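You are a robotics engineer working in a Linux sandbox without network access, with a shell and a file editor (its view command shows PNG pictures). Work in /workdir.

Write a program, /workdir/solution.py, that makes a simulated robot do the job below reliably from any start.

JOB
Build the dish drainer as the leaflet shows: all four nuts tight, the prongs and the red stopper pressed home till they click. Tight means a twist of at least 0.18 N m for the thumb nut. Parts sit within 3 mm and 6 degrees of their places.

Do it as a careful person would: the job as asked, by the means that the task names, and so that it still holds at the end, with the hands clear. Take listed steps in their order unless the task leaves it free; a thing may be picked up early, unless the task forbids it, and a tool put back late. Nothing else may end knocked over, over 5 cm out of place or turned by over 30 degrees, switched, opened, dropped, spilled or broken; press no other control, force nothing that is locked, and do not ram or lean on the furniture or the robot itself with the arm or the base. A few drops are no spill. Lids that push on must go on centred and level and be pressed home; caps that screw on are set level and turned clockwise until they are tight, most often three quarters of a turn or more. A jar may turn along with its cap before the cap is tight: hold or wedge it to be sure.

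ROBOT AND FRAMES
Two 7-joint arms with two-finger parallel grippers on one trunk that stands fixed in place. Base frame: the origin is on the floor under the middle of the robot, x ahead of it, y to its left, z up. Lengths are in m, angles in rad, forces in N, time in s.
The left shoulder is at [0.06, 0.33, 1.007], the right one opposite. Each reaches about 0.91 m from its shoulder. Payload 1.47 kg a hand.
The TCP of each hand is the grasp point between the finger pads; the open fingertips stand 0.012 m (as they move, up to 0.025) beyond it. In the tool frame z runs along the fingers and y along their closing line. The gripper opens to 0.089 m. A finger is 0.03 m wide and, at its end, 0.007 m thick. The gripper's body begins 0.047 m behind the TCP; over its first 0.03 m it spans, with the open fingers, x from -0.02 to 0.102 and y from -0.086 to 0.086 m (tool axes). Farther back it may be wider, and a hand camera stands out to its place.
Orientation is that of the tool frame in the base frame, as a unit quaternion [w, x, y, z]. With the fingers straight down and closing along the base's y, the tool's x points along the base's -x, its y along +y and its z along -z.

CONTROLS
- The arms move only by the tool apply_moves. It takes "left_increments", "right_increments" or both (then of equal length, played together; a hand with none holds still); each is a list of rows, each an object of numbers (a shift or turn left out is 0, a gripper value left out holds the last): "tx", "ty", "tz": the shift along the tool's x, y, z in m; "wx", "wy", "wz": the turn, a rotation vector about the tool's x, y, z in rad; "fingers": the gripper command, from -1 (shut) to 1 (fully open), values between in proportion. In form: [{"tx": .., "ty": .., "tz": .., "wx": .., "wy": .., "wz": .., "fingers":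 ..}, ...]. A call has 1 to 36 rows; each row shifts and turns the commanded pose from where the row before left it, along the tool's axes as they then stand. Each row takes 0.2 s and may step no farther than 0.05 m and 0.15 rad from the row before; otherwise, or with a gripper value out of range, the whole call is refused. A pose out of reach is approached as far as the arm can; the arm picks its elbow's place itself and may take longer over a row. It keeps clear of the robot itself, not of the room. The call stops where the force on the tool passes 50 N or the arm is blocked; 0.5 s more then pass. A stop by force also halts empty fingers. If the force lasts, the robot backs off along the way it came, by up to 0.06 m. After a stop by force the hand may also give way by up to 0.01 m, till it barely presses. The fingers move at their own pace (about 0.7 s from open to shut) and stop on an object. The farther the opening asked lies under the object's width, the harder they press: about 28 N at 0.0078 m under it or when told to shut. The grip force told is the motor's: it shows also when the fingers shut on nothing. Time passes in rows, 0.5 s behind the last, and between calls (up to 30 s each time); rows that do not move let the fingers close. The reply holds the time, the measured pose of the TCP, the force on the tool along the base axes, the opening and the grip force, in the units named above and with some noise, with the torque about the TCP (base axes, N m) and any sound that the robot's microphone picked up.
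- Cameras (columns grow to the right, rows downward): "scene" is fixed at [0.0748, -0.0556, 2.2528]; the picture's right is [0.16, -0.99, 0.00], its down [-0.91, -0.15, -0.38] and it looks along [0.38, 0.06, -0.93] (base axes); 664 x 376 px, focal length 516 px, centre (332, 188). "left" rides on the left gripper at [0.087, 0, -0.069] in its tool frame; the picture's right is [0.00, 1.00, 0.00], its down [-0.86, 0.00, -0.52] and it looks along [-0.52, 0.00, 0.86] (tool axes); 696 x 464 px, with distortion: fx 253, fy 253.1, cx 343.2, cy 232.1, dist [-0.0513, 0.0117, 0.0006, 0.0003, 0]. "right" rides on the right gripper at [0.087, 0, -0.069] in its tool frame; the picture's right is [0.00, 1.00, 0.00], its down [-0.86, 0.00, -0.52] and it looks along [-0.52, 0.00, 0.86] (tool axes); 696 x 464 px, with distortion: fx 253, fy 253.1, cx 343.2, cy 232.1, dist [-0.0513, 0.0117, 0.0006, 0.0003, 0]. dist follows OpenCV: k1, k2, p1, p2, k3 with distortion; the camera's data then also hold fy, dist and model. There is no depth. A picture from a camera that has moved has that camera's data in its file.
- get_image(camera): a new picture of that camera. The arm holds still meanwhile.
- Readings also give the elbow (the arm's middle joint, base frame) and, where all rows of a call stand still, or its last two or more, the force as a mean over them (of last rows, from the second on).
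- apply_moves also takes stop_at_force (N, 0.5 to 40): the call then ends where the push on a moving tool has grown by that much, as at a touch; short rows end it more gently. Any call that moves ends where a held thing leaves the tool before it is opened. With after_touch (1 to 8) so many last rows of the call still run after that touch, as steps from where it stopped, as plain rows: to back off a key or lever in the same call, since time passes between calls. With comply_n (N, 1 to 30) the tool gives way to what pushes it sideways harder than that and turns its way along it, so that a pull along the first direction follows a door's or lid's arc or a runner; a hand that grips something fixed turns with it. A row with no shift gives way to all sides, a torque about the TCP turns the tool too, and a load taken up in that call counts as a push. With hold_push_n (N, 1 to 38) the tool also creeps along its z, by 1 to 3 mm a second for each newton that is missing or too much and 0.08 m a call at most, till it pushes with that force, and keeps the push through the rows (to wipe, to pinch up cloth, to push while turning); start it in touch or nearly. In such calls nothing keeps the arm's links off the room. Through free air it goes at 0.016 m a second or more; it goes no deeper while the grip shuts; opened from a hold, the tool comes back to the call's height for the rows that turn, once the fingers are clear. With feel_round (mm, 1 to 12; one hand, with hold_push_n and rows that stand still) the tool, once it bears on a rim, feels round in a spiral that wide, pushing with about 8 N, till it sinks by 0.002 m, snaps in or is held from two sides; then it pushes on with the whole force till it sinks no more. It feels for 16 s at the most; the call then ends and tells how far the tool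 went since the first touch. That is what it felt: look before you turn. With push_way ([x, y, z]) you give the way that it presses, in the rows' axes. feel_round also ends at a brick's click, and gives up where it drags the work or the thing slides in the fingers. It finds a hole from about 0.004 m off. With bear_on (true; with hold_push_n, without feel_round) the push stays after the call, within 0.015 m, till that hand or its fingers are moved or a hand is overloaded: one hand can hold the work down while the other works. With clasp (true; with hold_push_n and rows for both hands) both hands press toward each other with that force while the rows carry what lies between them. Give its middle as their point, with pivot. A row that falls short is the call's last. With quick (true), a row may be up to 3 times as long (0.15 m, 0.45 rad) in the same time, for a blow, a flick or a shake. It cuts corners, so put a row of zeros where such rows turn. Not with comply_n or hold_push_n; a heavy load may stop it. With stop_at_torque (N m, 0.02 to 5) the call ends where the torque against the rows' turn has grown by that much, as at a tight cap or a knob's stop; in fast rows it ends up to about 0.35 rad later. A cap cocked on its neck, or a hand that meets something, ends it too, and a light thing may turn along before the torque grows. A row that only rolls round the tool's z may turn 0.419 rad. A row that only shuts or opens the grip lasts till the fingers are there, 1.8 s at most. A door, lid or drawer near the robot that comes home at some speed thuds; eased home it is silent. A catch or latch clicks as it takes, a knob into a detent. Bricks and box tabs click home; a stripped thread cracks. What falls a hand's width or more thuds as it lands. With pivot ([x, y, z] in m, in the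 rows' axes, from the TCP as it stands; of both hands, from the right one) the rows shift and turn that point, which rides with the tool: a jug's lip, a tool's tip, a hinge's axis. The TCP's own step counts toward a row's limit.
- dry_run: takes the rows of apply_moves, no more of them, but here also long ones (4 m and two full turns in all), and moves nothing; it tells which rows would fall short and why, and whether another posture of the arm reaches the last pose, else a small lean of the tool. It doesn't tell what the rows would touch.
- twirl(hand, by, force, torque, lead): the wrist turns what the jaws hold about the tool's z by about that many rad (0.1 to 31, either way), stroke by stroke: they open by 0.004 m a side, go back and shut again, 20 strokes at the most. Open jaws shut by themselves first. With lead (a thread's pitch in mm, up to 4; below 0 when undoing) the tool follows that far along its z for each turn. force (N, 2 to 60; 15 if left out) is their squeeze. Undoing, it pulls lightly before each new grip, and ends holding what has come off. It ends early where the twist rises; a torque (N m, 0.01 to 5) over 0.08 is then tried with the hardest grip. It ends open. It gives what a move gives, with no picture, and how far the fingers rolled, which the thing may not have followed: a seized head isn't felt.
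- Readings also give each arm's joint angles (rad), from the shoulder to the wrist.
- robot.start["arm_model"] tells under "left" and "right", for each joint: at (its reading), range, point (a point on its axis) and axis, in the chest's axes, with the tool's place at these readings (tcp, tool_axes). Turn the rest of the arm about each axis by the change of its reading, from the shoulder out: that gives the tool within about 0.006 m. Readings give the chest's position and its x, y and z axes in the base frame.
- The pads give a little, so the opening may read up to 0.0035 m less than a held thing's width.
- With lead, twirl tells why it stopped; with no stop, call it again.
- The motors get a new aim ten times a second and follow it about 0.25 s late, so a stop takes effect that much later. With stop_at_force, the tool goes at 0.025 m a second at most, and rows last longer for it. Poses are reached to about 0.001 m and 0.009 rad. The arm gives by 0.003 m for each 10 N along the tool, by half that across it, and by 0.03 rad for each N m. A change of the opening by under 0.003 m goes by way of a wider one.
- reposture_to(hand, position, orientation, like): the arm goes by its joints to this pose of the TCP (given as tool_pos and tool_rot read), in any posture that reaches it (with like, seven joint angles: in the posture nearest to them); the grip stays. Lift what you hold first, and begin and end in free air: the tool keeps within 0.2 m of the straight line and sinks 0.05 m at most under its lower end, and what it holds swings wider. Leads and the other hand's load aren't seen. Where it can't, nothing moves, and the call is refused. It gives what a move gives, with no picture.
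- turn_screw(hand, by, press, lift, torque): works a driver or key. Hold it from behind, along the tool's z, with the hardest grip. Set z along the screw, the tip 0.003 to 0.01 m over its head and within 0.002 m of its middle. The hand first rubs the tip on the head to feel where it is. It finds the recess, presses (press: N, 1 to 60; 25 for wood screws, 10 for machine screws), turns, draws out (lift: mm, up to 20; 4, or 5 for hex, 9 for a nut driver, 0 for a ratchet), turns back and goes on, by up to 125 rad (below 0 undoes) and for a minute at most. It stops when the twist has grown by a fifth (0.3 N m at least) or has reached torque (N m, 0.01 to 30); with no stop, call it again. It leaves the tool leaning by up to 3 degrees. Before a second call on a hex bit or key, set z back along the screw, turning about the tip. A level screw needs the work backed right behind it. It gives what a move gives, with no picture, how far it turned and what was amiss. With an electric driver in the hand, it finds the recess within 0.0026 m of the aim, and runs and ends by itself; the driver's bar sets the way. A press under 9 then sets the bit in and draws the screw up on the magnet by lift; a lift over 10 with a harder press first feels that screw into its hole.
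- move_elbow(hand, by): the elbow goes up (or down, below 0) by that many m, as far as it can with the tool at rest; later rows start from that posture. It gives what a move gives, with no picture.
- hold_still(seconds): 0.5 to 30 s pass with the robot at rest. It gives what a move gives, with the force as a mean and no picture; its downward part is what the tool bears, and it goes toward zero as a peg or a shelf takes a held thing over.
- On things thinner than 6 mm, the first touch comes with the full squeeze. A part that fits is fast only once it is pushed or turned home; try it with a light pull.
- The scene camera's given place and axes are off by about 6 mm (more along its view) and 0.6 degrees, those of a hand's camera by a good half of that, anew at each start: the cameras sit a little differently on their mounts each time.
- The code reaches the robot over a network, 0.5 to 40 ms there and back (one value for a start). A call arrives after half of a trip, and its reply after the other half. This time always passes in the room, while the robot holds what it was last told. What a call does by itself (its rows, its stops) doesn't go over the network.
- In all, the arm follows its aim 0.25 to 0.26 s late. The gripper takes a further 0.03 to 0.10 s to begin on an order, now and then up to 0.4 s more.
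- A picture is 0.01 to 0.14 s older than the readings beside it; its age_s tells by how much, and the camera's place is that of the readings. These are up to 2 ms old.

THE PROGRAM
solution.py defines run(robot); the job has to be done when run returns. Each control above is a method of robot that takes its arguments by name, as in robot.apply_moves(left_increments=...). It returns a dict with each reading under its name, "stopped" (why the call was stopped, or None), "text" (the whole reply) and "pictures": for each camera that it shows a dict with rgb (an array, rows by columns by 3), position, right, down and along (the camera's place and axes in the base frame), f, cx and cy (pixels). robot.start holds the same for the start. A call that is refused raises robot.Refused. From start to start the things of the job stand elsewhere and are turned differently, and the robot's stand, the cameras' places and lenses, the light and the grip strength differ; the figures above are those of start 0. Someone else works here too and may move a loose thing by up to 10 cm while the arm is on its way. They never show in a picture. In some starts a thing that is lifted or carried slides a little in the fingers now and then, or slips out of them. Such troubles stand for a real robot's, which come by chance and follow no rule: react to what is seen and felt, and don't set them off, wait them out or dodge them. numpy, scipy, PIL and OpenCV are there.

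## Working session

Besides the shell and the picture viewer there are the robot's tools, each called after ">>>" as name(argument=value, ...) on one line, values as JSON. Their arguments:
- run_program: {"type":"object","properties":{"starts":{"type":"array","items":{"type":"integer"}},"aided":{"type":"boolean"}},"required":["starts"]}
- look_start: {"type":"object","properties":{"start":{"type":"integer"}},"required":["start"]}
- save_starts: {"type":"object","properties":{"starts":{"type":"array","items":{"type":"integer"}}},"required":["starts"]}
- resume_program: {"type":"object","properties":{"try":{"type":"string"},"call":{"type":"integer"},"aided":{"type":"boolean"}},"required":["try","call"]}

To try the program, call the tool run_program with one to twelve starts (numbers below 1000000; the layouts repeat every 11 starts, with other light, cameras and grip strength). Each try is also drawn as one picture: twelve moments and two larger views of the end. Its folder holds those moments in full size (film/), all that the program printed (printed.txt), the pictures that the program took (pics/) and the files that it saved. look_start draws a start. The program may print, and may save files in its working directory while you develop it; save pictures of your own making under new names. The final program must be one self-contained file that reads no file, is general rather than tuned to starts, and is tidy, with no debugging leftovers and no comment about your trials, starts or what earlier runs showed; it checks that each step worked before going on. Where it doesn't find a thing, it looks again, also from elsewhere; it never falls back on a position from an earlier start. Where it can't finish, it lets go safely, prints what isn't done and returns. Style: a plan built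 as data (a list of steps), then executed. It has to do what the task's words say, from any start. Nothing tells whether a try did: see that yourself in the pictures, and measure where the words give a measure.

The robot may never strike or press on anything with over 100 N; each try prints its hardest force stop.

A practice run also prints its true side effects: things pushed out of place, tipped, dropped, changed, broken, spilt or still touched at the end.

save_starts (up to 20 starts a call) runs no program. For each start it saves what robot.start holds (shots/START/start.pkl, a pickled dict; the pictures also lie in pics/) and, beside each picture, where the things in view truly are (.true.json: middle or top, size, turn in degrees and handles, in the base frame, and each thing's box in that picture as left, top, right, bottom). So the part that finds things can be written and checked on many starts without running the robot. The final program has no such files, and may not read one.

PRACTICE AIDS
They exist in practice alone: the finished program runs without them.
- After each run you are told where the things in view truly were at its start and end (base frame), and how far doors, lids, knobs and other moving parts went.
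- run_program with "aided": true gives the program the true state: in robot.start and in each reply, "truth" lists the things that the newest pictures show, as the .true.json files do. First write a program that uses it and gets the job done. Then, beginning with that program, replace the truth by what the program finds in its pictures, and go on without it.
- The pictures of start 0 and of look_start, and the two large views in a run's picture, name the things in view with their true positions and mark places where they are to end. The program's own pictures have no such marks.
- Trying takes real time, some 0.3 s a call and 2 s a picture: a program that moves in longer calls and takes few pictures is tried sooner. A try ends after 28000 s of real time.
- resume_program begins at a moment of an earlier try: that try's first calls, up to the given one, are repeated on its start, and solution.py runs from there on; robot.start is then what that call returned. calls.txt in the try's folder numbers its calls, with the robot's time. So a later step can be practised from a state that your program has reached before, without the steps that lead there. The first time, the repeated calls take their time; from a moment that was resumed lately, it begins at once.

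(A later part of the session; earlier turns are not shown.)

```bash
cd /workdir; cat src/c_parts.py
```

```text
# ---------------------------------------------------------------------------- the parts
# A part's frame has its origin in the middle of its foot and z up as it stands in the drainer.


def chroma(rgb):
    return np.log((rgb[..., ::2] + 6) / (rgb[..., 1:2] + 6))


def likeness(rgb, colour, tolerance):
    """Near 1 where a pixel has the hue and saturation of colour, whatever its brightness."""
    return np.exp(-((chroma(rgb) - chroma(np.float32(colour))) ** 2).sum(-1) / (2 * tolerance ** 2))


def darkness(rgb, size):
    """Near 1 on dark patches that are less than size pixels wide."""
    level = np.log(rgb[..., 0] + 10)
    return np.minimum(cv2.morphologyEx(level, cv2.MORPH_BLACKHAT, np.ones((size, size), np.uint8)), 1)


def paleness(rgb):
    """1 on grey or white, 0 on wood."""
    return np.clip((0.6 - np.log((rgb[..., 0] + 6) / (rgb[..., 2] + 6))) / 0.25, 0, 1)


def ring_edge(centre, radius, side=1):
    """Points, directions and normals along a level circle; the normals point in if side is -1."""
    spokes = circle(max(10, int(2 * np.pi * radius / (2.5 * MM))))
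    return np.array([np.add(centre, radius * spokes), np.cross(UP, spokes), side * spokes])


def straight_edge(start, end, normal):
    points = np.linspace(start, end, int(norm(np.subtract(end, start)) / (4 * MM)))
    return np.array(np.broadcast_arrays(points, unit(points[1] - points[0]), np.array(normal, float)))


def placed_edges(view, frame, edges):
    return edge_outline(view, apply(frame, edges[0]), *(edges[1:] @ frame[:3, :3].T))


class Kind:
    """A kind of thing.

    pieces are convex point sets that make up its body, and period is the turn after which it looks the same. About its
    x axis it stands at one of the angles stands, and lies near one of falls after a fall. Along its outline the picture
    drops in channel; evidence() is high at its inside probes and low at its outside ones. It meets its seat at the
    height entry, is in place once it is less than slack over it, and then sits near one of the poses slants. play is
    how exactly a grip fixes its pose; a small part shows too little of itself to be measured anew after it has slid."""

    period, cell, count, least_score, least_match, sure_match = 2 * np.pi, 2 * MM, 1, 0.25, 0.55, 0.65
    stands, perch, spread = (0.0,), 0.0, np.array([4 * MM, 4 * MM, 0, 0, 0, 0.05])
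    leans, banks, offsets = (0.0, 0.15, -0.15, 0.3, -0.3, 0.45, -0.45, 0.6), (0.0,), (0.0,)
    gap, slack, slants, press, clicks, small = 10 * MM, 3 * MM, [pose()], 12, False, False
    play = np.array([1.5 * MM, 0.7 * MM, 1 * MM, 0.005, 0.01, 0.003])

    def grips(self, fallen):
        """The ways to hold it: how awkward each is, and the tool's pose in the part's frame."""
        for lean, bank, offset in product(self.leans, self.banks, self.offsets):
            level = max(self.grip_height, min(2.5 * MM + FINGER_HALF_WIDTH * abs(np.sin(lean)), 11 * MM))
            uncovered = max(level - offset * np.tan(lean) - self.grip_height, 0) if self.small else 0
            if not self.small or self.grip_height + uncovered < 12 * MM:
                tips = pose((offset, 0, level), (bank, 0, 0)) @ tool_pose((0, 0, 0), 0, lean)
                yield (2.5 * abs(lean) + 0.4 * bool(offset) + 30 * abs(offset) + 100 * uncovered,
                       tips @ shift(z=self.grip_depth - fingertip(self.width)))

    def outlines(self, view, frame):
        return [(self.channel, *hull_outline(view, [apply(frame, piece) for piece in self.pieces]))]


class Base(Kind):
    name, cell, channel, least_match = "base", 4 * MM, (0, 0.3, 0.7), 0.5
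    half = np.array([170, 120]) * MM
    floor, rim_top, post_top, stud_top, ring_top, drain_top, peg_top = np.array([8, 20, 20, 49, 17, 16, 21]) * MM
    studs = np.array([(-146, 82), (74, 82), (-146, -28), (74, -28)]) * MM
    rails = studs.reshape(2, 2, 2).mean(1)
    rings = np.array([(127, 72), (127, -10)]) * MM
    pegs = np.array([(40, -86), (-40, -86), (-120, -86)]) * MM
    drain = np.array([127, -86]) * MM

    def __init__(self):
        self.pieces = [box(*np.outer(self.half, (-1, 1)), (0, self.floor))]
        edges, inside, outside = [], [], []
        for out in circle(4):
            along = np.cross(UP, out)
            middle = out * np.r_[self.half, 0] + self.rim_top * UP
            ends = middle + np.outer((-1, 1), along * np.r_[self.half, 0])
            short = ends + np.outer((20 * MM, -20 * MM), along)
            edges += [straight_edge(*short, out), straight_edge(*(short - 3 * MM * out), -out)]
            inside.append(np.linspace(*short, 7) - 10 * MM * out)
            outside.append(np.linspace(*short, 7) + 10 * MM * out)
            wall = np.vstack([ends, ends - 3 * MM * out])
            self.pieces.append(np.vstack([wall, wall * [1, 1, 0]]))
        rounds = [(ring, self.ring_top, 31.6, 28.1) for ring in self.rings] + [(self.drain, self.drain_top, 11.7, 8.1)]
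        for centre, top, outer, inner in rounds:
            edges += [ring_edge((*centre, top), outer * MM), ring_edge((*centre, top), inner * MM, -1)]
        rounds += [(stud, top, radius, 0) for stud in self.studs for top, radius in ((self.post_top, 11), (self.stud_top, 3))]
        rounds += [(peg, self.peg_top, 3.5, 0) for peg in self.pegs]
        for centre, top, outer, _ in rounds:
            self.pieces.append(np.vstack([circle(16) * outer * MM + (*centre, z) for z in (0, top)]))
        self.edges, self.inside, self.outside = np.hstack(edges), np.vstack(inside), np.vstack(outside)

    def evidence(self, rgb):
        return paleness(rgb)

    def outlines(self, view, frame):
        return [(self.channel, *placed_edges(view, frame, self.edges))]


class Leaflet(Kind):
    """Its origin is the middle of its lower edge, and it leans back toward +x."""

    name, cell, channel, least_score = "leaflet", 4 * MM, (0, 0, 1), 0.5
    half_width, length, slope = 0.21, 0.297, np.array([0.5, 0, 0.866])

    def __init__(self):
        rungs = [box([0], (-self.half_width, self.half_width), [0]) + rise * self.slope
                 for rise in np.linspace(0, self.length, 25)]
        self.pieces = [np.vstack(pair) for pair in zip(rungs, rungs[1:])]
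        self.edges = np.hstack([straight_edge(*rungs[0], -self.slope),
                                straight_edge(rungs[0][0], rungs[12][0], (0, -1, 0)),
                                straight_edge(rungs[0][1], rungs[12][1], (0, 1, 0))])
        points, _, normals = self.edges[:, ::8]
        self.inside, self.outside = points - 14 * MM * normals, points + 14 * MM * normals

    def evidence(self, rgb):
        return paleness(rgb)

    def outlines(self, view, frame):
        return [(self.channel, *placed_edges(view, frame, self.edges))]


class Rail(Kind):
    name, count, period, channel, least_score = "rail", 2, np.pi, (-1, 0, 0), 0.15
    length, width, height, entry, grip_height, grip_depth = np.array([250, 22, 16, 29, 3, 0]) * MM
    offsets, falls = np.array([0, 30, -30, 60, -60]) * MM, (0.0,)
    holes, hole_radius = np.array([-75, -45, -15, 15, 45, 75]) * MM, 2.9 * MM

    def __init__(self):
        self.pieces = [box((-self.length / 2, self.length / 2), (-self.width / 2, self.width / 2), (0, self.height))]
        self.inside = box(np.r_[-110 * MM, self.holes, 110 * MM], [0], [self.height])
        self.outside = (self.inside[1:] + self.inside[:-1]) / 2
        self.edges = np.hstack([ring_edge(centre, self.hole_radius) for centre in self.inside])

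    def evidence(self, rgb):
        return darkness(rgb, 17)

    def outlines(self, view, frame):
        return [(self.channel, *placed_edges(view, frame, self.edges)),
                ((0.7, 0, -1), *hull_outline(view, [apply(frame, self.pieces[0])]))]


class Sockets(Kind):
    """The holes for the hoops in both rails, in the base's frame."""

    name, channel, spread = "sockets", Rail.channel, np.array([1 * MM, 1 * MM, 0, 0, 0, 0.005])

    def __init__(self):
        centres = box(Base.rails[0, 0] + Rail.holes, Base.rails[:, 1], [Base.post_top + Rail.height])
        self.edges = np.hstack([ring_edge(centre, Rail.hole_radius) for centre in centres])

    def outlines(self, view, frame):
        return [(self.channel, *placed_edges(view, frame, self.edges))]


class Hoop(Kind):
    name, count, period, channel = "hoop", 6, np.pi, (-1, 0, 0)
    half_span, top, bend, width, height = np.array([55, 85.3, 25.5, 4.6, 87.6]) * MM
    entry, slack, gap, grip_height, grip_depth = np.array([13, 4, 7, 85.3, 12]) * MM
    leans, banks, press = (0.0, 0.15, -0.15, 0.3, 0.45, 0.6), (0.3, -0.3), 0
    play = np.array([1.5 * MM, 0.7 * MM, 1 * MM, 0.02, 0.01, 0.003])
    stands, perch, falls = (-0.06, 0.06), 3 * MM, (0.0, 0.5, 1.0, 1.4, np.pi / 2)
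    spread = np.array([4 * MM, 4 * MM, 0, 0.04, 0, 0.05])
    slants = [pose((0, 7 * MM * tilt, 0), (tilt, 0, 0)) for tilt in np.linspace(-0.14, 0.14, 7)]

    def __init__(self):
        knee = np.array([self.half_span, 0, self.top - self.bend])
        arc = knee + self.bend * (circle(32)[:8, [0, 2, 1]] - [1, 0, 0])
        side = np.vstack([np.linspace([self.half_span, 0, 0], knee, 12, endpoint=False), arc,
                          np.linspace([self.half_span - self.bend, 0, self.top], [2.5 * MM, 0, self.top], 6)])
        self.wire = np.vstack([side, side[::-1] * [-1, 1, 1]])
        ball = np.vstack([np.eye(3), -np.eye(3)]) * self.width / 2
        joints = self.wire[[0, 12, 15, 17, 20, 31, 34, 36, 39, 51]]
        self.pieces = [np.vstack([start + ball, end + ball]) for start, end in zip(joints, joints[1:])]
        self.inside = self.wire[[5, 11, 16, 20, 23, 28, 31, 35, 40, 46]]
        self.outside = np.vstack([self.inside[3:7] + (0, side * 10 * MM, 0) for side in (-1, 1)])

    def evidence(self, rgb):
        return darkness(rgb, 17)

    def outlines(self, view, frame):
        wire = apply(frame, self.wire[1:-1])
        along = unit(np.gradient(wire, axis=0))
        aside = unit(np.cross(along, wire - view.eye))
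        return [(self.channel, *edge_outline(view, wire + side * self.width / 2, along, side)) for side in (aside, -aside)]


class Turned(Kind):
    """A round part, whose profiles give (height, radius) pairs in mm for each of its pieces."""

    period, offsets, falls = 0.0, np.array([0, 8, -8]) * MM, (0.0, 1.0, np.pi / 2)

    def __init__(self):
        self.pieces = [np.vstack([circle(32) * radius + z * UP for z, radius in profile]) * MM
                       for profile in self.profiles]
        spokes = np.vstack([circle(4) * 0.3 * self.width, [0, 0, 0]])
        self.inside = np.vstack([spokes + share * self.height * UP for share in (0.25, 0.9)])
        self.outside = circle(12) * (np.vstack(self.pieces)[:, 0].max() + 9 * MM)

    def grips(self, fallen):
        if not fallen:
            return super().grips(fallen)
        waist = max(self.grip_height - self.grip_depth, 10 * MM) * UP
        return [(0.0, tool_pose(waist, 0, lean) @ shift(z=4 * MM * (abs(np.cos(lean)) < 0.4) - fingertip(self.width)))
                for lean in np.arange(-3, 3.1, 0.125)]

    def evidence(self, rgb):
        return likeness(rgb, self.colour, 0.1 + 0.25 * norm(chroma(np.float32(self.colour))))


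class Nut(Turned):
    name, count, colour, channel, least_match, sure_match = "nut", 4, (38, 36, 35), (-1, 0, 0), 0.5, 0.75
    profiles = [[(0, 9), (4.3, 9)], [(4.3, 12.7), (16, 12.7)]]
    width, height, entry, slack, grip_height, grip_depth = np.array([26, 16, 13, 9.5, 3, 0]) * MM
    small, press, falls = True, 0, (0.0, np.pi / 2, np.pi)
    slants = [shift(z=rise * MM) for rise in (0, 3, 6)]

    def evidence(self, rgb):
        return darkness(rgb, 91) * likeness(rgb, self.colour, 0.3)


class Stopper(Turned):
    name, colour, channel, least_match, sure_match = "stopper", (149, 43, 30), (0.5, -1, 0), 0.45, 0.85
    profiles = [[(0, 7.5), (7, 7.5)], [(7, 12), (14, 12), (16, 11.6)]]
    width, height, entry, grip_height, grip_depth = np.array([24, 16, 7, 7.5, 0]) * MM
    small, clicks, falls = True, True, (0.0, 0.95, np.pi / 2, np.pi)


class GreenCup(Turned):
    name, colour, channel = "green cup", (53, 73, 54), (-1, 1, 0)
    profiles = [[(0, 27), (88, 27)]]
    width, height, entry, slack, grip_height, grip_depth = np.array([54, 88, 9, 4, 68, 14]) * MM


class PinkCup(GreenCup):
    name, colour, channel = "pink cup", (110, 52, 53), (0.5, -1, 0.5)


class Prong(Turned):
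    name, count, colour, channel, clicks = "prong", 3, (39, 62, 50), (-1, 0.5, 0.3), True
    profiles = [[(0, 14), (4, 14)], [(4, 7.5), (81, 6.6), (85, 4.8), (87, 1)]]
    width, height, entry, grip_height, grip_depth = np.array([15, 87, 13, 66, 14]) * MM


BASE, LEAFLET, SOCKETS = Base(), Leaflet(), Sockets()
PARTS = RAIL, HOOP, GREEN_CUP, PINK_CUP, PRONG, STOPPER, NUT = \
    Rail(), Hoop(), GreenCup(), PinkCup(), Prong(), Stopper(), Nut()
RAIL_TOP = BASE.post_top + RAIL.height

# Each part's pose in the base's frame, in the leaflet's order.
SEATS = {kind: [upright((*place, height), np.pi / 2 * (kind is HOOP)) for place in places] for kind, places, height in [
    (RAIL, BASE.rails, BASE.post_top),
    (NUT, BASE.studs, RAIL_TOP),
    (HOOP, [BASE.rails.mean(0) + (hole, 0) for hole in RAIL.holes], RAIL_TOP - HOOP.entry),
    (STOPPER, [BASE.drain], BASE.drain_top - STOPPER.entry),
    (GREEN_CUP, BASE.rings[:1], BASE.floor),
    (PINK_CUP, BASE.rings[1:], BASE.floor),
    (PRONG, BASE.pegs, BASE.floor)]}


class Thing:
    """A thing as last seen. match is the share of its outline that showed.

    Once it is built in, seat is its place and slant its pose there."""

    def __init__(self, kind, frame, score=0.0):
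        self.kind, self.frame, self.score = kind, frame, score
        self.match, self.examined = 0.0, False
        self.seat, self.slant, self.tight = None, pose(), False

    @property
    def position(self):
        return self.frame[:3, 3]

    @property
    def middle(self):
        return apply(self.frame, self.kind.inside.mean(0))

    @property
    def fallen(self):
        return tilt_of(self.frame) > 0.35

    @property
    def pieces(self):
        return [apply(self.frame @ self.slant, piece) for piece in self.kind.pieces]

    @property
    def footprint(self):
        return cv2.convexHull(np.vstack(self.pieces)[:, :2].astype(np.float32))[:, 0]

    def adopt(self, sighting):
        """Takes the pose of a new sighting, without swapping ends."""
        swapped = self.kind.period == np.pi and self.frame[:3, 0] @ sighting.frame[:3, 0] < 0
        self.frame, self.match = sighting.frame @ spin(np.pi * swapped), sighting.match

    def overlaps(self, other):
        shared = cv2.intersectConvexConvex(self.footprint / MM, other.footprint / MM)[0]
        smaller = min(cv2.contourArea(thing.footprint / MM) for thing in (self, other))
        return shared > 0.3 * smaller or norm(self.position - other.position) < 15 * MM
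```

```bash
cd /workdir; cat src/d_vision.py src/e_world.py
```

```text
# ---------------------------------------------------------------------------- finding things

WORK_AREA = ((0.12, -0.8), (1.1, 0.8))
WIDE_REACHES = (8, 8, 6, 4, 3, 2, 2)
MOUNT_SPREAD = np.array([3 * MM, 3 * MM, 5 * MM, 0.005, 0.005, 0.005])


def balance_colours(camera, views):
    """Scales the colours so that the table top looks the same in any light."""
    samples = np.vstack([Grid(view.eye - 0.3, view.eye + 0.3, 6 * MM)
                        .overhead(view, view.raw * view.clear()[..., None], TABLE).reshape(-1, 3) for view in views])
    samples = samples[samples.min(1) > 15].astype(np.float32)
    warmth = np.log(samples[:, 0] / samples[:, 2])
    typical = np.percentile(warmth, 85)
    for _ in range(5):
        wooden = np.abs(warmth - typical) < 0.15
        typical = np.median(warmth[wooden])
    camera.balance = WOOD / np.median(samples[wooden], 0)


def slopes(view, points, outward, about):
    """How far out (px) each outline point goes for a unit shift or turn along the axes of the frame about."""
    axes, arms = about[:3, :3].T, points - about[:3, 3]
    motions = np.concatenate([np.broadcast_to(axes[:, None], (3,) + arms.shape), np.cross(axes[:, None], arms)])
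    return ((view.project(points + 1e-5 * motions) - view.project(points)) * outward).sum(2).T / 1e-5


def fit(thing, views, spread=None, about=None, reaches=(6, 5, 4, 3, 2, 2), hidden_by=(), cameras=()):
    """Moves a thing until its outline lies on edges, and notes in thing.match how much of it does where it is lit.

    spread is how far it may be expected to shift and turn along the axes of the frame about. The mounts of the
    given cameras are corrected along with it."""
    spread = thing.kind.spread if spread is None else spread
    about = upright(thing.position, yaw_of(thing.frame)) if about is None else about
    relative, masks, images = inverse(about) @ thing.frame, [view.clear(hidden_by) for view in views], {}
    scale = np.concatenate([spread] + [MOUNT_SPREAD] * len(cameras))
    state = np.concatenate([np.zeros(6)] + [difference(camera.mount, np.eye(4)) / MOUNT_SPREAD for camera in cameras])
    for reach in reaches:
        stiffness, pull, matched, counted = np.eye(len(state)), -state, 0, 0
        for view, mask in zip(views, masks):
            for channel, points, outward in thing.kind.outlines(view, thing.frame):
                if (view, channel) not in images:
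                    images[view, channel] = view.rgb @ np.float32(channel)
                pixels = view.project(points)
                found, fall, shown = find_edges(images[view, channel], mask, pixels, outward, reach)
                rows = np.zeros((len(points), len(state)))
                rows[:, :6] = slopes(view, points, outward, about)
                if view.camera in cameras:
                    first = 6 + 6 * cameras.index(view.camera)
                    rows[:, first:first + 6] = -slopes(view, points, outward, view.frame)
                rows *= scale
                weights = shown * np.clip(fall / 20, 0, 1) ** 2 / (1 + (4 * found / reach) ** 2)
                stiffness, pull = stiffness + rows.T * weights @ rows, pull + rows.T @ (weights * found)
                if channel == thing.kind.channel:
                    tolerance = max(1.0, 0.2 / norm(view.eye - points.mean(0)))
                    hits = shown * (fall > 6) * np.clip(1.5 - np.abs(found) / tolerance, 0, 1)
                    lit = shown & (sample(view.raw[..., 0], pixels + 4 * outward) * view.camera.balance[0] > 40)
                    matched, counted = matched + hits.sum(), counted + np.maximum(hits, lit).sum()
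        state = state + np.linalg.solve(stiffness, pull)
        steps = [pose(step[:3], step[3:]) for step in (state * scale).reshape(-1, 6)]
        thing.frame = about @ steps[0] @ relative
        for camera, step in zip(cameras, steps[1:]):
            camera.mount = step
    thing.match = matched / max(counted, 15)
    return thing


def evidence_maps(kind, views, grid, heights, hidden_by=()):
    """For each height, a map of how much its points look like the kind, going by all the views together."""
    images = []
    for view in views:
        shown = view.clear(hidden_by).astype(np.float32)
        images.append(np.dstack([kind.evidence(view.rgb) * shown, shown]).astype(np.float32))
    for z in heights:
        total, seen = cv2.split(sum(grid.overhead(view, image, z) for view, image in zip(views, images)))
        yield cv2.GaussianBlur(total / np.maximum(seen, 1.5), (0, 0), 0.7)


def sweep(kind, views, area, floor, count, tilt=0.0):
    """The likeliest things of a kind that stand within the area."""
    stance = pose(rotvec=(tilt, 0, 0))
    probes = apply(stance, np.vstack([kind.inside, kind.outside]))
    signs = np.r_[np.full(len(kind.inside), 1 / len(kind.inside)), np.full(len(kind.outside), -1 / len(kind.outside))]
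    margin = int(norm(probes[:, :2]).max() / kind.cell) + 2
    grid = Grid(np.subtract(area[0], margin * kind.cell), np.add(area[1], margin * kind.cell), kind.cell)
    heights, levels = np.unique(np.rint(probes[:, 2] / kind.cell), return_inverse=True)
    layers = list(evidence_maps(kind, views, grid, floor + heights * kind.cell))
    yaws = np.linspace(0, kind.period, 1 + int(kind.period * margin / 2), endpoint=False)
    rows, columns = np.subtract(grid.shape, 2 * margin)
    peaks = []
    for yaw in yaws:
        score = np.zeros((rows, columns), np.float32)
        offsets = margin + np.rint(apply(spin(yaw), probes)[:, :2] / kind.cell).astype(int)
        for (u, v), level, sign in zip(offsets, levels, signs):
            score = cv2.scaleAdd(layers[level][v:v + rows, u:u + columns], sign, score)
        tops = np.argwhere((score > kind.least_score) & (score >= cv2.dilate(score, np.ones((7, 7), np.uint8))))
        peaks += [(score[v, u], u + margin, v + margin, yaw) for v, u in tops]
    chosen = []
    for score, u, v, yaw in sorted(peaks, reverse=True)[:1500]:
        thing = Thing(kind, upright(grid.points((u, v), floor), yaw) @ stance, score)
        if all(norm(thing.position - other.position) > 6 * kind.cell or 0.4 < abs(yaw - turn) < kind.period - 0.4
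               for other, turn in chosen) and sum(thing.overlaps(other) for other, _ in chosen) < 2:
            chosen.append((thing, yaw))
        if len(chosen) == count:
            break
    return [thing for thing, _ in chosen]


def hunt(kind, views, area, hidden_by):
    """The same for things that may lie any way: random poses, the best of which are varied again and again."""
    random, grid, middle = np.random.default_rng(0), Grid(*area, 3 * MM), kind.inside.mean(0)
    volume = np.array(list(evidence_maps(kind, views, grid, TABLE + grid.cell * np.arange(40), hidden_by))).T

    def rate(centres, turns):
        inside, outside = (map_coordinates(volume, (centres[:, None] + (probes - middle) @ turns.inv().as_matrix()).T
                                           / grid.cell, order=1) for probes in (kind.inside, kind.outside))
        return inside.mean(0) - 0.5 * inside.std(0) - outside.mean(0)

    trials, odds = 150000, volume.ravel().astype(float) ** 6 + 1e-12
    cells = np.transpose(np.unravel_index(random.choice(volume.size, trials, p=odds / odds.sum()), volume.shape))
    angles = np.c_[random.choice(kind.falls, trials), np.zeros(trials), random.uniform(0, 2 * np.pi, trials)]
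    turns = Rotation.from_euler("xyz", random.normal(angles, 0.15))
    centres = grid.cell * cells - turns.apply(random.choice(kind.inside, trials) - middle)
    scores = rate(centres, turns)
    for size in np.geomspace(20000, 1000, 24).astype(int):
        best = np.argsort(-scores)[:size]
        centres, turns, scores = centres[best], turns[best], scores[best]
        steps = random.normal(0, 1.2 * MM, (2, size, 3))
        steps[1] /= norm(kind.inside - middle).max()
        steps *= (rate(centres + steps[0], Rotation.from_rotvec(steps[1]) * turns) > scores)[:, None]
        centres, turns = centres + steps[0], Rotation.from_rotvec(steps[1]) * turns
        scores = rate(centres, turns)
    chosen = []
    for index in np.argsort(-scores):
        frame = pose(centres[index] + (*grid.low, TABLE), turns[index].as_rotvec()) @ shift(*-middle)
        thing = Thing(kind, frame, scores[index])
        if thing.score > kind.least_score and all(norm(thing.middle - other.middle) > 15 * MM or not kind.small
                                                  and frame[:3, 2] @ other.frame[:3, 2] < 0.9 for other in chosen):
            chosen.append(thing)
    if not kind.small:
        return chosen[:30]
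    return [Thing(kind, upright(thing.middle, yaw) @ pose(rotvec=(tilt, 0, 0)) @ shift(*-middle), thing.score)
            for thing in chosen[:4] for tilt in kind.falls for yaw in np.arange(8 if tilt % np.pi else 1) * np.pi / 4]


def nearest_views(thing, views, count=5):
    probes = apply(thing.frame, thing.kind.inside)
    showing = [view for view in views if sample(view.clear(), view.project(probes), 0).mean() > 0.4]
    return sorted(showing, key=lambda view: norm(view.eye - thing.position))[:count]


# ---------------------------------------------------------------------------- what stands on the table

TRAY_FLOOR, TRAY_RIM, HOLDER_TOP = TABLE + np.array([4, 12.5, 26]) * MM
FALLEN_SPREAD = np.array([4 * MM, 4 * MM, 4 * MM, 0.15, 0.15, 0.15])
MARGINS = np.array([0, 2, 4, 8, 14]) * MM


def disc(radius):
    return cv2.getStructuringElement(cv2.MORPH_ELLIPSE, (2 * int(round(radius)) + 1,) * 2)


def patches(mask, width):
    """The outlines of the patches in a mask that are at least so many cells wide."""
    mask = cv2.morphologyEx(mask.astype(np.uint8), cv2.MORPH_OPEN, np.ones((width, width), np.uint8))
    return [outline[:, 0] for outline in cv2.findContours(mask, cv2.RETR_EXTERNAL, cv2.CHAIN_APPROX_NONE)[0]]


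def around(point, distance):
    return point[:2] - distance, point[:2] + distance


def distinct(candidates, others=()):
    """The clearest of the candidates that overlap neither each other nor the others."""
    found = []
    for thing in sorted(candidates, key=lambda candidate: -candidate.match * min(candidate.score, 0.7) ** 0.3):
        if thing.match > thing.kind.least_match and not any(thing.overlaps(other) for other in [*others, *found]):
            found.append(thing)
    return found


class World:
    """The things that have been seen, and maps of the table: floor bears things, ground adds rims and walls."""

    def __init__(self):
        self.grid = Grid((0.0, -0.9), (1.2, 0.9), 2 * MM)
        self.base, self.leaflet, self.parts = None, None, []
        self.table = np.ones(self.grid.shape, np.uint8)
        self.floor = np.full(self.grid.shape, (TABLE + TRAY_FLOOR) / 2, np.float32)
        self.ground = self.floor.copy()

    @property
    def things(self):
        return [thing for thing in (self.base, self.leaflet) if thing] + self.parts

    @property
    def wall(self):
        """The y of the table's right edge, where the wall is."""
        return self.grid.low[1] + self.grid.cell * self.table.any(1).argmax()

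    def loose(self, kind):
        return [thing for thing in self.parts if thing.kind is kind and thing.seat is None]

    def seated(self, seat):
        return next((thing for thing in self.parts if thing.seat is seat), None)

    def move_base(self, frame):
        self.base.frame = frame
        for thing in self.parts:
            if thing.seat is not None:
                thing.frame = frame @ thing.seat

    def floor_at(self, point):
        if np.all(np.abs(apply(inverse(self.base.frame), point)[:2]) < BASE.half):
            return TABLE + BASE.floor
        return float(self.grid.read(self.floor, point))

    def behind_leaflet(self, point):
        x, y, _ = apply(inverse(self.leaflet.frame), point)
        return x > 0 and abs(y) < LEAFLET.half_width

    def paint(self, layer, points, value):
        cells = ((points[:, :2] - self.grid.low) / self.grid.cell * 16).round().astype(np.int32)
        cv2.fillConvexPoly(layer, cv2.convexHull(cells), float(value), shift=4)

    def note_bump(self, points):
        """Raises the ground under points that have met something unseen."""
        layer = np.zeros_like(self.ground)
        self.paint(layer, points, points[:, 2].min())
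        self.ground = np.maximum(self.ground, layer)

    def map_table(self, views):
        """Tells the table from the trays on it and the space around it, by where wood shows."""
        layers = []
        for view in views:
            rgb, clear = view.rgb, view.clear(self.things, 3)
            wood = (likeness(rgb, WOOD, 0.16) > 0.5) & (rgb[..., 0] > 50)
            layers.append(self.grid.overhead(view, np.dstack([wood * clear, clear]).astype(np.float32), TRAY_RIM))
        wooden, seen = cv2.split(sum(layers))
        bare = patches(wooden > np.maximum(0.7 * seen, 1.5), 9)
        middle = self.grid.cells(self.base.position)
        corners = np.vstack([patch for patch in bare if norm(patch - middle).min() * self.grid.cell < 0.58])
        self.table[:] = 0
        cv2.fillConvexPoly(self.table, cv2.boxPoints(cv2.minAreaRect(corners)).round().astype(np.int32), 1)
        distances = [cv2.distanceTransform(1 - known.astype(np.uint8), cv2.DIST_L2, 3)
                     for known in (wooden > 0.9, (wooden <= 0.9) & (seen > 1.5))]
        covered, trays = (distances[1] < distances[0]) * self.table, np.zeros_like(self.table)
        for thing in (self.base, self.leaflet):
            self.paint(covered, 1.05 * thing.footprint - 0.05 * thing.footprint.mean(0), 0)
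        for patch in patches(covered, 45):
            if not self.behind_leaflet(self.grid.points(patch.mean(0), TABLE)):
                cv2.fillConvexPoly(trays, cv2.convexHull(patch), 1)
        self.floor[:] = np.where(cv2.erode(trays, disc(4)), TRAY_FLOOR, TABLE)
        self.ground[:] = np.where(trays > cv2.erode(trays, disc(2)), TRAY_RIM, self.floor)
        for hoop in self.loose(HOOP):
            for foot in HOOP.wire[[0, -1]]:
                self.paint(self.ground, apply(hoop.frame, foot + box((-11, 11), (-22, 22), [0]) * MM), HOLDER_TOP)
        rows = np.flatnonzero(self.table.any(1))
        self.ground[:rows[0] + 20] = self.ground[rows[-1] + 20:] = TABLE + 1

    def heights(self, without=()):
        """A map of how high everything but these things reaches."""
        layer = np.zeros_like(self.ground)
        pieces = [piece for thing in self.things if thing not in without for piece in thing.pieces]
        for piece in sorted(pieces, key=lambda points: points[:, 2].max()):
            self.paint(layer, piece, piece[:, 2].max())
        return np.maximum(layer, self.ground)

    def obstacles(self, without=()):
        """That map, widened by each of the MARGINS in turn."""
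        layer = self.heights(without)
        return np.dstack([cv2.dilate(layer, disc(margin / self.grid.cell)) for margin in MARGINS])

    def room(self, obstacles, points):
        """How many of the MARGINS these points keep; 0 means that they touch something."""
        return int(np.all(points[:, 2:] > self.grid.read(obstacles, points), 0).sum())

    def plausible(self, thing):
        return (self.grid.read(self.table, thing.footprint).any() and not self.behind_leaflet(thing.position)
                and (thing.kind is not NUT or norm(apply(inverse(self.base.frame), thing.middle)[:2] - BASE.drain) > 15 * MM))

    def spot(self, kind, views, area, wanted):
        """The loose things of a kind that the views show within the area, the clearest first.

        A free pose always fits a little better than a standing one, so it has to win by a margin."""
        others = [thing for thing in self.parts if thing.seat is not None or (thing.kind is not kind and thing.match)]
        standing = [thing for tilt, floor in product(kind.stands, (TABLE, TRAY_FLOOR))
                    for thing in sweep(kind, views, area, floor + kind.perch, kind.count + 5, tilt)]
        for thing in filter(self.plausible, standing):
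            thing.frame[2, 3] = self.floor_at(thing.position) + kind.perch
            fit(thing, nearest_views(thing, views), reaches=WIDE_REACHES)
        found = distinct(standing, others)
        sure = [thing for thing in found if thing.match > kind.sure_match]
        if len(sure) < wanted:
            fallen = hunt(kind, views, area, others + sure)
            for thing in filter(self.plausible, fallen):
                fit(thing, nearest_views(thing, views), FALLEN_SPREAD, upright(thing.middle), WIDE_REACHES)
                sunk, level = np.vstack(thing.pieces)[:, 2].min() < TABLE - 3 * MM, abs(thing.frame[2, 2]) > 0.94
                thing.match -= 1 if sunk else 0.2 if level else 0.1
            found = sure + distinct([thing for thing in found + fallen
                                     if all(norm(thing.middle - other.middle) > 12 * MM for other in others + sure)])
        return found[:kind.count]

    def update(self, views, area, kinds=PARTS):
        """Brings the loose parts within the area up to date. One that doesn't show keeps its place, with no match."""
        for kind in kinds:
            known = self.loose(kind)
            missing = kind.count - sum(thing.kind is kind for thing in self.parts)
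            if not missing and all(thing.match for thing in known):
                continue
            lost = [thing for thing in known
                    if not thing.match or np.all((area[0] < thing.position[:2]) & (thing.position[:2] < area[1]))]
            for thing in lost:
                thing.match = 0.0
            strangers = []
            for new in self.spot(kind, views, area, missing + len(lost)):
                old = next((thing for thing in known if norm(thing.middle - new.middle) < 12 * MM), None)
                if old:
                    old.adopt(new)
                else:
                    strangers.append(new)
            for new in strangers:
                lost = [thing for thing in lost if not thing.match]
                if missing:
                    self.parts.append(new)
                    missing -= 1
                elif lost:
                    min(lost, key=lambda thing: norm(thing.position - new.position)).adopt(new)
```

```bash
cd /workdir; cat src/f_arm.py src/g_plan.py
```

```text
# ---------------------------------------------------------------------------- arms

UPPER_ARM, FOREARM, FOREARM_KINK = 0.298, 0.351, 0.22
WRIST_BEHIND, WRIST_ASIDE = 0.247, 0.076
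WRIST_NEAREST, WRIST_FARTHEST = 0.175, 0.638
ROLL_LIMIT, TWIST_LIMIT, WALL_SPACE = 2.5, 0.35, 0.21


class Trouble(Exception):
    """A step went wrong in a way that a fresh attempt may mend."""


class Arm:
    """One arm with its gripper and camera. aim is the commanded pose, tool the measured one, wall the y of the wall."""

    def __init__(self, robot, side):
        self.robot, self.side, self.reply = robot, side, robot.start
        self.sign = 1 if side == "left" else -1
        self.shoulder = np.add(robot.start["chest position"], robot.start["arm_model"][side]["point"][0])
        self.rest = tool_pose([0.38, 0.37 * self.sign, TABLE + 0.3], -0.3 * self.sign)
        self.aim, self.wall = self.tool, -np.inf
        self.camera = Camera()
        self.sounds = ""

    def read(self, name):
        return np.array(self.reply[f"{self.side}_{name}"])

    @property
    def tool(self):
        return pose(self.read("tool_pos"), Rotation.from_quat(np.roll(self.read("tool_rot"), -1)).as_rotvec())

    @property
    def opening(self):
        return float(self.read("width"))

    @property
    def clicked(self):
        return "snap" in self.sounds or "click" in self.sounds

    def holds(self, kind):
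        return kind.width - 3.5 * MM < self.opening < kind.width + 1.5 * MM

    def look(self):
        return View(self.robot.get_image(camera=self.side)["pictures"][self.side], self.camera, self.opening)

    def wrist(self, tool):
        """Where the wrist's middle joint is, seen from the shoulder."""
        line = tool[:3, 3] - WRIST_BEHIND * tool[:3, 2] - self.shoulder
        return line - WRIST_ASIDE * unit(line - line @ tool[:3, 2] * tool[:3, 2])

    def bearing(self, tool):
        x, y, _ = self.wrist(tool)
        return np.arctan2(y, x)

    def stretch(self, tool):
        return norm(self.wrist(tool))

    def bend(self, tool):
        """The angle between forearm and tool, below 0 if the wrist is bent backward. Near 0, the arm flails."""
        stretch = self.stretch(tool)
        slope = np.arccos((FOREARM ** 2 + stretch ** 2 - UPPER_ARM ** 2) / (2 * FOREARM * stretch)) + FOREARM_KINK \
            - np.arcsin(self.wrist(tool)[2] / stretch)
        along, aside, up = tool[:3, 2] @ (spin(self.bearing(tool)) @ pose(rotvec=(0, slope, 0)))[:3, :3]
        return np.copysign(np.arccos(along), 0.7 * abs(aside) - up)

    def roll(self, tool):
        """About how far the last joint stands from its middle."""
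        x, y, _ = (tool[:3, 3] - self.shoulder) @ tool[:3, :3]
        return np.arctan2(y, x)

    def reaches(self, tool):
        return (WRIST_NEAREST < self.stretch(tool) < WRIST_FARTHEST and abs(self.roll(tool)) < ROLL_LIMIT
                and self.sign * (tool[1, 3] + 0.1 * tool[1, 0]) > -0.12 - 0.25 * tool[0, 3]
                and self.shoulder[1] + self.wrist(tool)[1] > self.wall + WALL_SPACE
                and self.sign * self.bearing(tool) > -1.0 and self.bend(tool) > -0.15)

    def strain(self, tool):
        return 0.1 * self.roll(tool) ** 2 + 30 * max(self.stretch(tool) - 0.6, 0) + 15 * max(0.3 - self.bend(tool), 0)

    def between(self, start, goal, step=0.045):
        """Poses a row apart that lead to goal without winding up the wrist or leaving the arm's reach."""
        ends = []
        for tool in (start, goal):
            swing = unit(np.cross(tool[:3, 2], UP)) * (np.pi - tilt_of(tool))
            yaw, bearing = yaw_of(pose(rotvec=-swing) @ tool), self.bearing(tool)
            ends.append(np.r_[tool[:3, 3] - self.shoulder, swing, bearing + wrap(yaw - bearing)])
        change = ends[1] - ends[0]
        count = int(max(norm(change[:3]) / step, (norm(change[3:6]) + abs(change[6])) / 0.14)) + 1
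        nearest = min(norm(ends[0][:2]), norm(ends[1][:2]), 0.28)
        farthest, poses = max(self.stretch(start), self.stretch(goal), WRIST_FARTHEST - 10 * MM), []
        for state in np.linspace(*ends, count + 1)[1:]:
            state[0] = max(state[0], np.sqrt(max(nearest ** 2 - state[1] ** 2, 0)))
            tool = pose(state[:3] + self.shoulder, state[3:6]) @ tool_pose((0, 0, 0), state[6])
            poses.append(shift(*unit(self.wrist(tool)[:2]) * min(farthest - self.stretch(tool), 0)) @ tool)
        longest = norm(np.diff([tool[:3, 3] for tool in [start] + poses], axis=0)).max()
        return poses if longest < 0.049 else self.between(start, goal, 0.8 * step)

    def send(self, rows, aim, **options):
        """Plays rows that lead to aim, and tells whether they were stopped or fell short."""
        self.reply = self.robot.apply_moves(**{f"{self.side}_increments": rows}, **options)
        self.sounds += str(self.reply.get("heard", ""))
        short = bool(self.reply["stopped"]) or "out of reach" in self.reply["text"]
        self.aim = self.tool if short else aim
        return short

    def follow(self, poses, opening=None, **options):
        for first in range(0, len(poses), 36):
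            rows, aim = [], self.aim
            for goal in poses[first:first + 36]:
                change, aim = inverse(aim) @ goal, goal
                values = np.r_[change[:3, 3], rotvec_of(change)].round(7).tolist()
                rows.append(dict(zip(("tx", "ty", "tz", "wx", "wy", "wz"), values)))
            if opening is not None:
                rows[0].update(fingers_row(opening))
            if self.send(rows, aim, **options):
                return True
        return False

    def go(self, goal, opening=None):
        """Moves through free air."""
        for _ in range(4):
            short = self.follow(self.between(self.aim, goal) + [goal], opening)
            if not short or norm(difference(goal, self.tool) * [1, 1, 1, 0.1, 0.1, 0.1]) < 5 * MM:
                return
            if self.reply["stopped"]:
                break
        raise Trouble(f"the {self.side} arm fell short: {self.reply['stopped'] or 'out of reach'}")

    def settle(self, goal, heights=(5 * MM, 2.5 * MM, 0.0)):
        """Comes down on goal in small steps, each of which takes out most of the remaining error."""
        for height in heights:
            error = difference(shift(z=height) @ goal, self.tool) * [0.8, 0.8, 1, 0.8, 0.8, 0.8]
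            self.follow(self.between(self.aim, nudged(self.aim, error)))

    def feel(self, goal, force, step=2 * MM):
        """Moves slowly toward goal and tells whether something pushed back on the way."""
        return self.follow(self.between(self.aim, goal, step), stop_at_force=force)

    def descend(self, goal):
        """Moves down through air that ought to be free."""
        if self.feel(goal, 8, 10 * MM) and norm(difference(goal, self.tool)[:3]) > 4 * MM:
            raise Trouble(f"the {self.side} hand was stopped on its way down")

    def pull(self, height):
        """Rises gently and tells whether the load came free."""
        goal = shift(z=height) @ self.aim
        return any(not self.feel(goal, 3.5, 3 * MM) for _ in range(2)) and self.read("force")[2] > -4

    def twist(self, angle, step=0.4, **options):
        """Rolls the tool clockwise about its own axis and tells whether that was stopped."""
        count = int(abs(angle) / step) + 1
        return self.follow([self.aim @ spin(angle * (row + 1) / count) for row in range(count)], **options)

    def grip(self, opening):
        self.send([fingers_row(opening)], self.aim)

    def untwist(self):
        """Turns the upper arm back toward the plane of the arm, or the elbow would swing out sideways."""
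        joints = self.read("joint angles")
        if abs(joints[2]) < TWIST_LIMIT:
            return
        joints[[0, 2]] = -self.sign * self.bearing(self.tool), 0.0
        try:
            self.reply = self.robot.reposture_to(hand=self.side, position=self.read("tool_pos").tolist(),
                                                 orientation=self.read("tool_rot").tolist(), like=joints.tolist())
        except self.robot.Refused:
            return
        self.aim = self.tool


def fingers_row(opening):
    return {"fingers": float(np.clip(2 * opening / FULLY_OPEN - 1, -1, 1))}


# ---------------------------------------------------------------------------- choosing grips and ways

CARRY_HEIGHT = TABLE + 0.125
RELEASE_GAP = 5 * MM
FLUTE = np.pi / 6
Carry = namedtuple("Carry", "cost arm thing grip opening target")


def lattice(corners, spacing):
    """Points on the faces of a block whose corners are ordered as box() orders them."""
    block = corners.reshape(2, 2, 2, 3)
    for axis in range(3):
        count = int(norm(np.diff(block, axis=axis)).max() / spacing) + 2
        block = np.linspace(block.take(0, axis), block.take(1, axis), count, axis=axis)
    surface = np.ones(block.shape[:3], bool)
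    surface[1:-1, 1:-1, 1:-1] = False
    return block[surface]


@lru_cache(maxsize=64)
def gripper_points(opening):
    """Points on the fingers, the gripper's body, the camera and the wrist, in tool axes."""
    fingers = finger_blocks(opening)
    body = [box((-38, 38), (-66, 66), (-150, -58)) * MM, box((38, 120), (-25, 25), (-110, -54)) * MM]
    return np.vstack([lattice(block, 4 * MM) for block in fingers[:4]]
                     + [lattice(block, 9 * MM) for block in fingers[4:] + body]
                     + [lattice(box((-50, 50), (-50, 50), (-300, -150)) * MM, 30 * MM)])


def raised(tool, points):
    """The tool's pose, lifted until these points on it pass over everything that stands on the table."""
    return shift(z=max(0.0, CARRY_HEIGHT - apply(tool, points)[:, 2].min())) @ tool


def backed_off(tool, height):
    """The tool's pose, lifted by height in the plane of the finger pads."""
    way = UP - tool[2, 1] * tool[:3, 1]
    return shift(*height * way / way[2]) @ tool


def best_turn(world, obstacles, arm, kind, frame, grip, opening):
    """Of the turns that leave a part at frame looking the same, the one that suits the grip best, and its cost."""
    best, first = (np.inf, None), 0.0 if kind.period else np.arctan2(-frame[2, 0], frame[2, 1])
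    for turn in first + np.arange(0, 2 * np.pi - 0.01, kind.period or np.pi / 12):
        tool = frame @ spin(turn) @ grip
        high = shift(z=CARRY_HEIGHT - frame[2, 3]) @ tool
        if tool[2, 2] < -0.3 and abs(tool[2, 1]) < 0.6 and arm.reaches(tool) and arm.reaches(high):
            room = world.room(obstacles, apply(tool, gripper_points(opening)))
            cost = (np.inf, 8, 3, 1, 0.3, 0)[room] + max(arm.strain(tool), arm.strain(high))
            best = min(best, (cost, spin(turn)), key=lambda option: option[0])
    return best


def plan_carry(world, arms, thing, target, obstacles=None):
    """The easiest way for one arm to take a thing to target, or None. grip is the tool's pose in the thing's frame."""
    kind, best = thing.kind, None
    obstacles = world.obstacles([thing]) if obstacles is None else obstacles
    options = [(effort + extra, grip, kind.width + 2 * gap)
               for effort, grip in kind.grips(thing.fallen) for extra, gap in ((0, kind.gap), (1.5, kind.gap / 2))]
    for (effort, grip, opening), arm in product(sorted(options, key=lambda option: option[0]), arms):
        if best and effort > best.cost:
            break
        taking, take = best_turn(world, obstacles, arm, kind, thing.frame, grip, opening)
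        if take is None:
            continue
        leaving, leave = best_turn(world, obstacles, arm, kind, target, grip, kind.width + 2 * RELEASE_GAP)
        if leave is not None and (best is None or effort + taking + leaving < best.cost):
            best = Carry(effort + taking + leaving, arm, thing, take @ grip, opening, target @ leave @ inverse(take))
    return best


def free_places(world, thing, near, keep_out=()):
    """Poses where a thing can stand with room around it, the nearest to the given point first."""
    heights = world.heights([thing])
    taken = ((heights > world.floor + 1 * MM) | (world.table == 0)).astype(np.uint8)
    for corners in keep_out:
        world.paint(taken, corners, 1)
    room = cv2.distanceTransform(1 - taken, cv2.DIST_L2, 3) * world.grid.cell
    spots = box(np.arange(0.25, 0.8, 0.02), np.arange(-0.5, 0.5, 0.02), [TABLE])
    places = []
    for spot in spots[np.argsort(norm(spots[:, :2] - near[:2]))]:
        for yaw in (0, np.pi / 2) if thing.kind.period else (0,):
            place = upright((*spot[:2], world.floor_at(spot) + 4 * MM), yaw)
            spare = world.grid.read(room, apply(place, thing.kind.inside)).min()
            if spare > 30 * MM and all(norm(spot - other[:3, 3]) > 0.05 for other in places):
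                places.append(place)
    return places


def plan_move(world, arms, thing, near, keep_out=(), onward=None):
    """A carry that stands a thing on a free place, from which it can be taken to onward if that is given, or None.

    If a fallen thing can't be stood up in one go, it is laid where it can."""
    obstacles, places = world.obstacles([thing]), free_places(world, thing, near, keep_out)[:25]
    stages = [(place, onward) for place in places]
    if thing.fallen:
        lying = Thing(thing.kind, pose(rotvec=(min(tilt_of(thing.frame), 1.6), 0, 0)))
        rest = shift(*-lying.middle[:2], -np.vstack(lying.pieces)[:, 2].min()) @ lying.frame
        stages += [(place @ spin(yaw) @ rest, place) for place in places[:12] for yaw in np.arange(8) * np.pi / 4]
    options = []
    for place, goal in stages:
        first = plan_carry(world, arms, thing, place, obstacles)
        second = first and (first if goal is None else plan_carry(world, arms, Thing(thing.kind, place), goal, obstacles))
        if second:
            options.append((first.cost + second.cost, first))
            if options[-1][0] < 8 or len(options) == 12:
                break
    return min(options, key=lambda option: option[0], default=(0, None))[1]


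def plan_strokes(world, arm, nut):
    """The widest range of yaws, in whole flutes, through which the arm can turn a nut: where it starts, and its size."""
    obstacles, points = world.obstacles([nut]), gripper_points(NUT.width + 2 * RELEASE_GAP)
    centre = nut.position + (4.5 * MM + fingertip(NUT.width)) * UP
    best, run = (0.0, 0), 0
    for yaw in arm.bearing(tool_pose(centre, 0)) + FLUTE * np.arange(-4.5, 5):
        tool = tool_pose(centre, yaw)
        free = arm.reaches(shift(z=0.04) @ tool) and world.room(obstacles, apply(tool, points)) >= 4
        run = run + 1 if free else 0
        if run - 1 > best[1]:
            best = yaw, run - 1
    return tool_pose(centre, best[0]), best[1] * FLUTE


def plan_hoop_grip(world, arms, hoop, busy):
    """An arm, and a grip in the hoop's frame, that has the pads upright on both sides of the hoop's bar."""
    obstacles = world.obstacles([thing for thing in world.parts if thing.kind is HOOP])
    bar, options = shift(z=HOOP.top), []
    for arm, lean in product(arms, HOOP.leans):
        grip = tool_pose((0, 0, 0), 0, lean) @ shift(z=5.5 * MM - fingertip(HOOP.width))
        cost, turn = best_turn(world, obstacles, arm, HOOP, hoop.frame @ bar, grip, HOOP.width + 2 * RELEASE_GAP)
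        if turn is not None:
            options.append((cost + 5 * abs(lean) + (arm is not busy), arm, bar @ turn @ grip))
    if not options:
        raise Trouble("no hand can get at the hoop")
    return min(options, key=lambda option: option[0])[1:]


def within_reach(arms, base, spare):
    """Whether an upright hand reaches every stud and rail of a base at this pose."""
    spots = apply(base, [(x, y, 0.11) for x, y in np.vstack([BASE.studs, BASE.rails])])
    return all(any(arm.stretch(tool_pose(spot, 0)) < WRIST_FARTHEST - spare for arm in arms) for spot in spots)


def plan_drag(world, arms):
    """Where the base has to stand to be within reach, as far as there is room."""
    frame, rim = world.base.frame, BASE.edges[0]
    while not within_reach(arms, frame, 6 * MM):
        nearer = shift(x=-5 * MM) @ frame
        if world.grid.read(world.ground, apply(nearer, rim)).max() > TABLE + 1 * MM \
                or not world.grid.read(world.table, apply(nearer, 0.78 * rim)).all():
            break
        frame = nearer
    return frame


def plan_rim_grip(world, arms, goal, opening):
    """An arm, and a grip on the base's near rim in the base's frame, that can slide the base to goal."""
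    obstacles, options = world.obstacles(), []
    out = min(circle(4), key=lambda side: world.base.frame[0, :3] @ side)
    for offset in np.arange(-0.09, 0.1, 0.015):
        point = out * (np.r_[BASE.half, 0] - 1.5 * MM) + offset * np.cross(UP, out) + (11 * MM + fingertip(0.004)) * UP
        for side in (-1, 1):
            grip = tool_pose(point, np.arctan2(out[1], out[0]) + side * np.pi / 2)
            room = world.room(obstacles, apply(world.base.frame @ grip, gripper_points(opening)))
            options += [(10 * abs(offset) - room, arm, grip) for arm in arms if room
                        and all(arm.reaches(shift(z=0.11) @ frame @ grip) for frame in (world.base.frame, goal))]
    if not options:
        raise Trouble("no hand can get at the base's rim")
    return min(options, key=lambda option: option[0])[1:]
```

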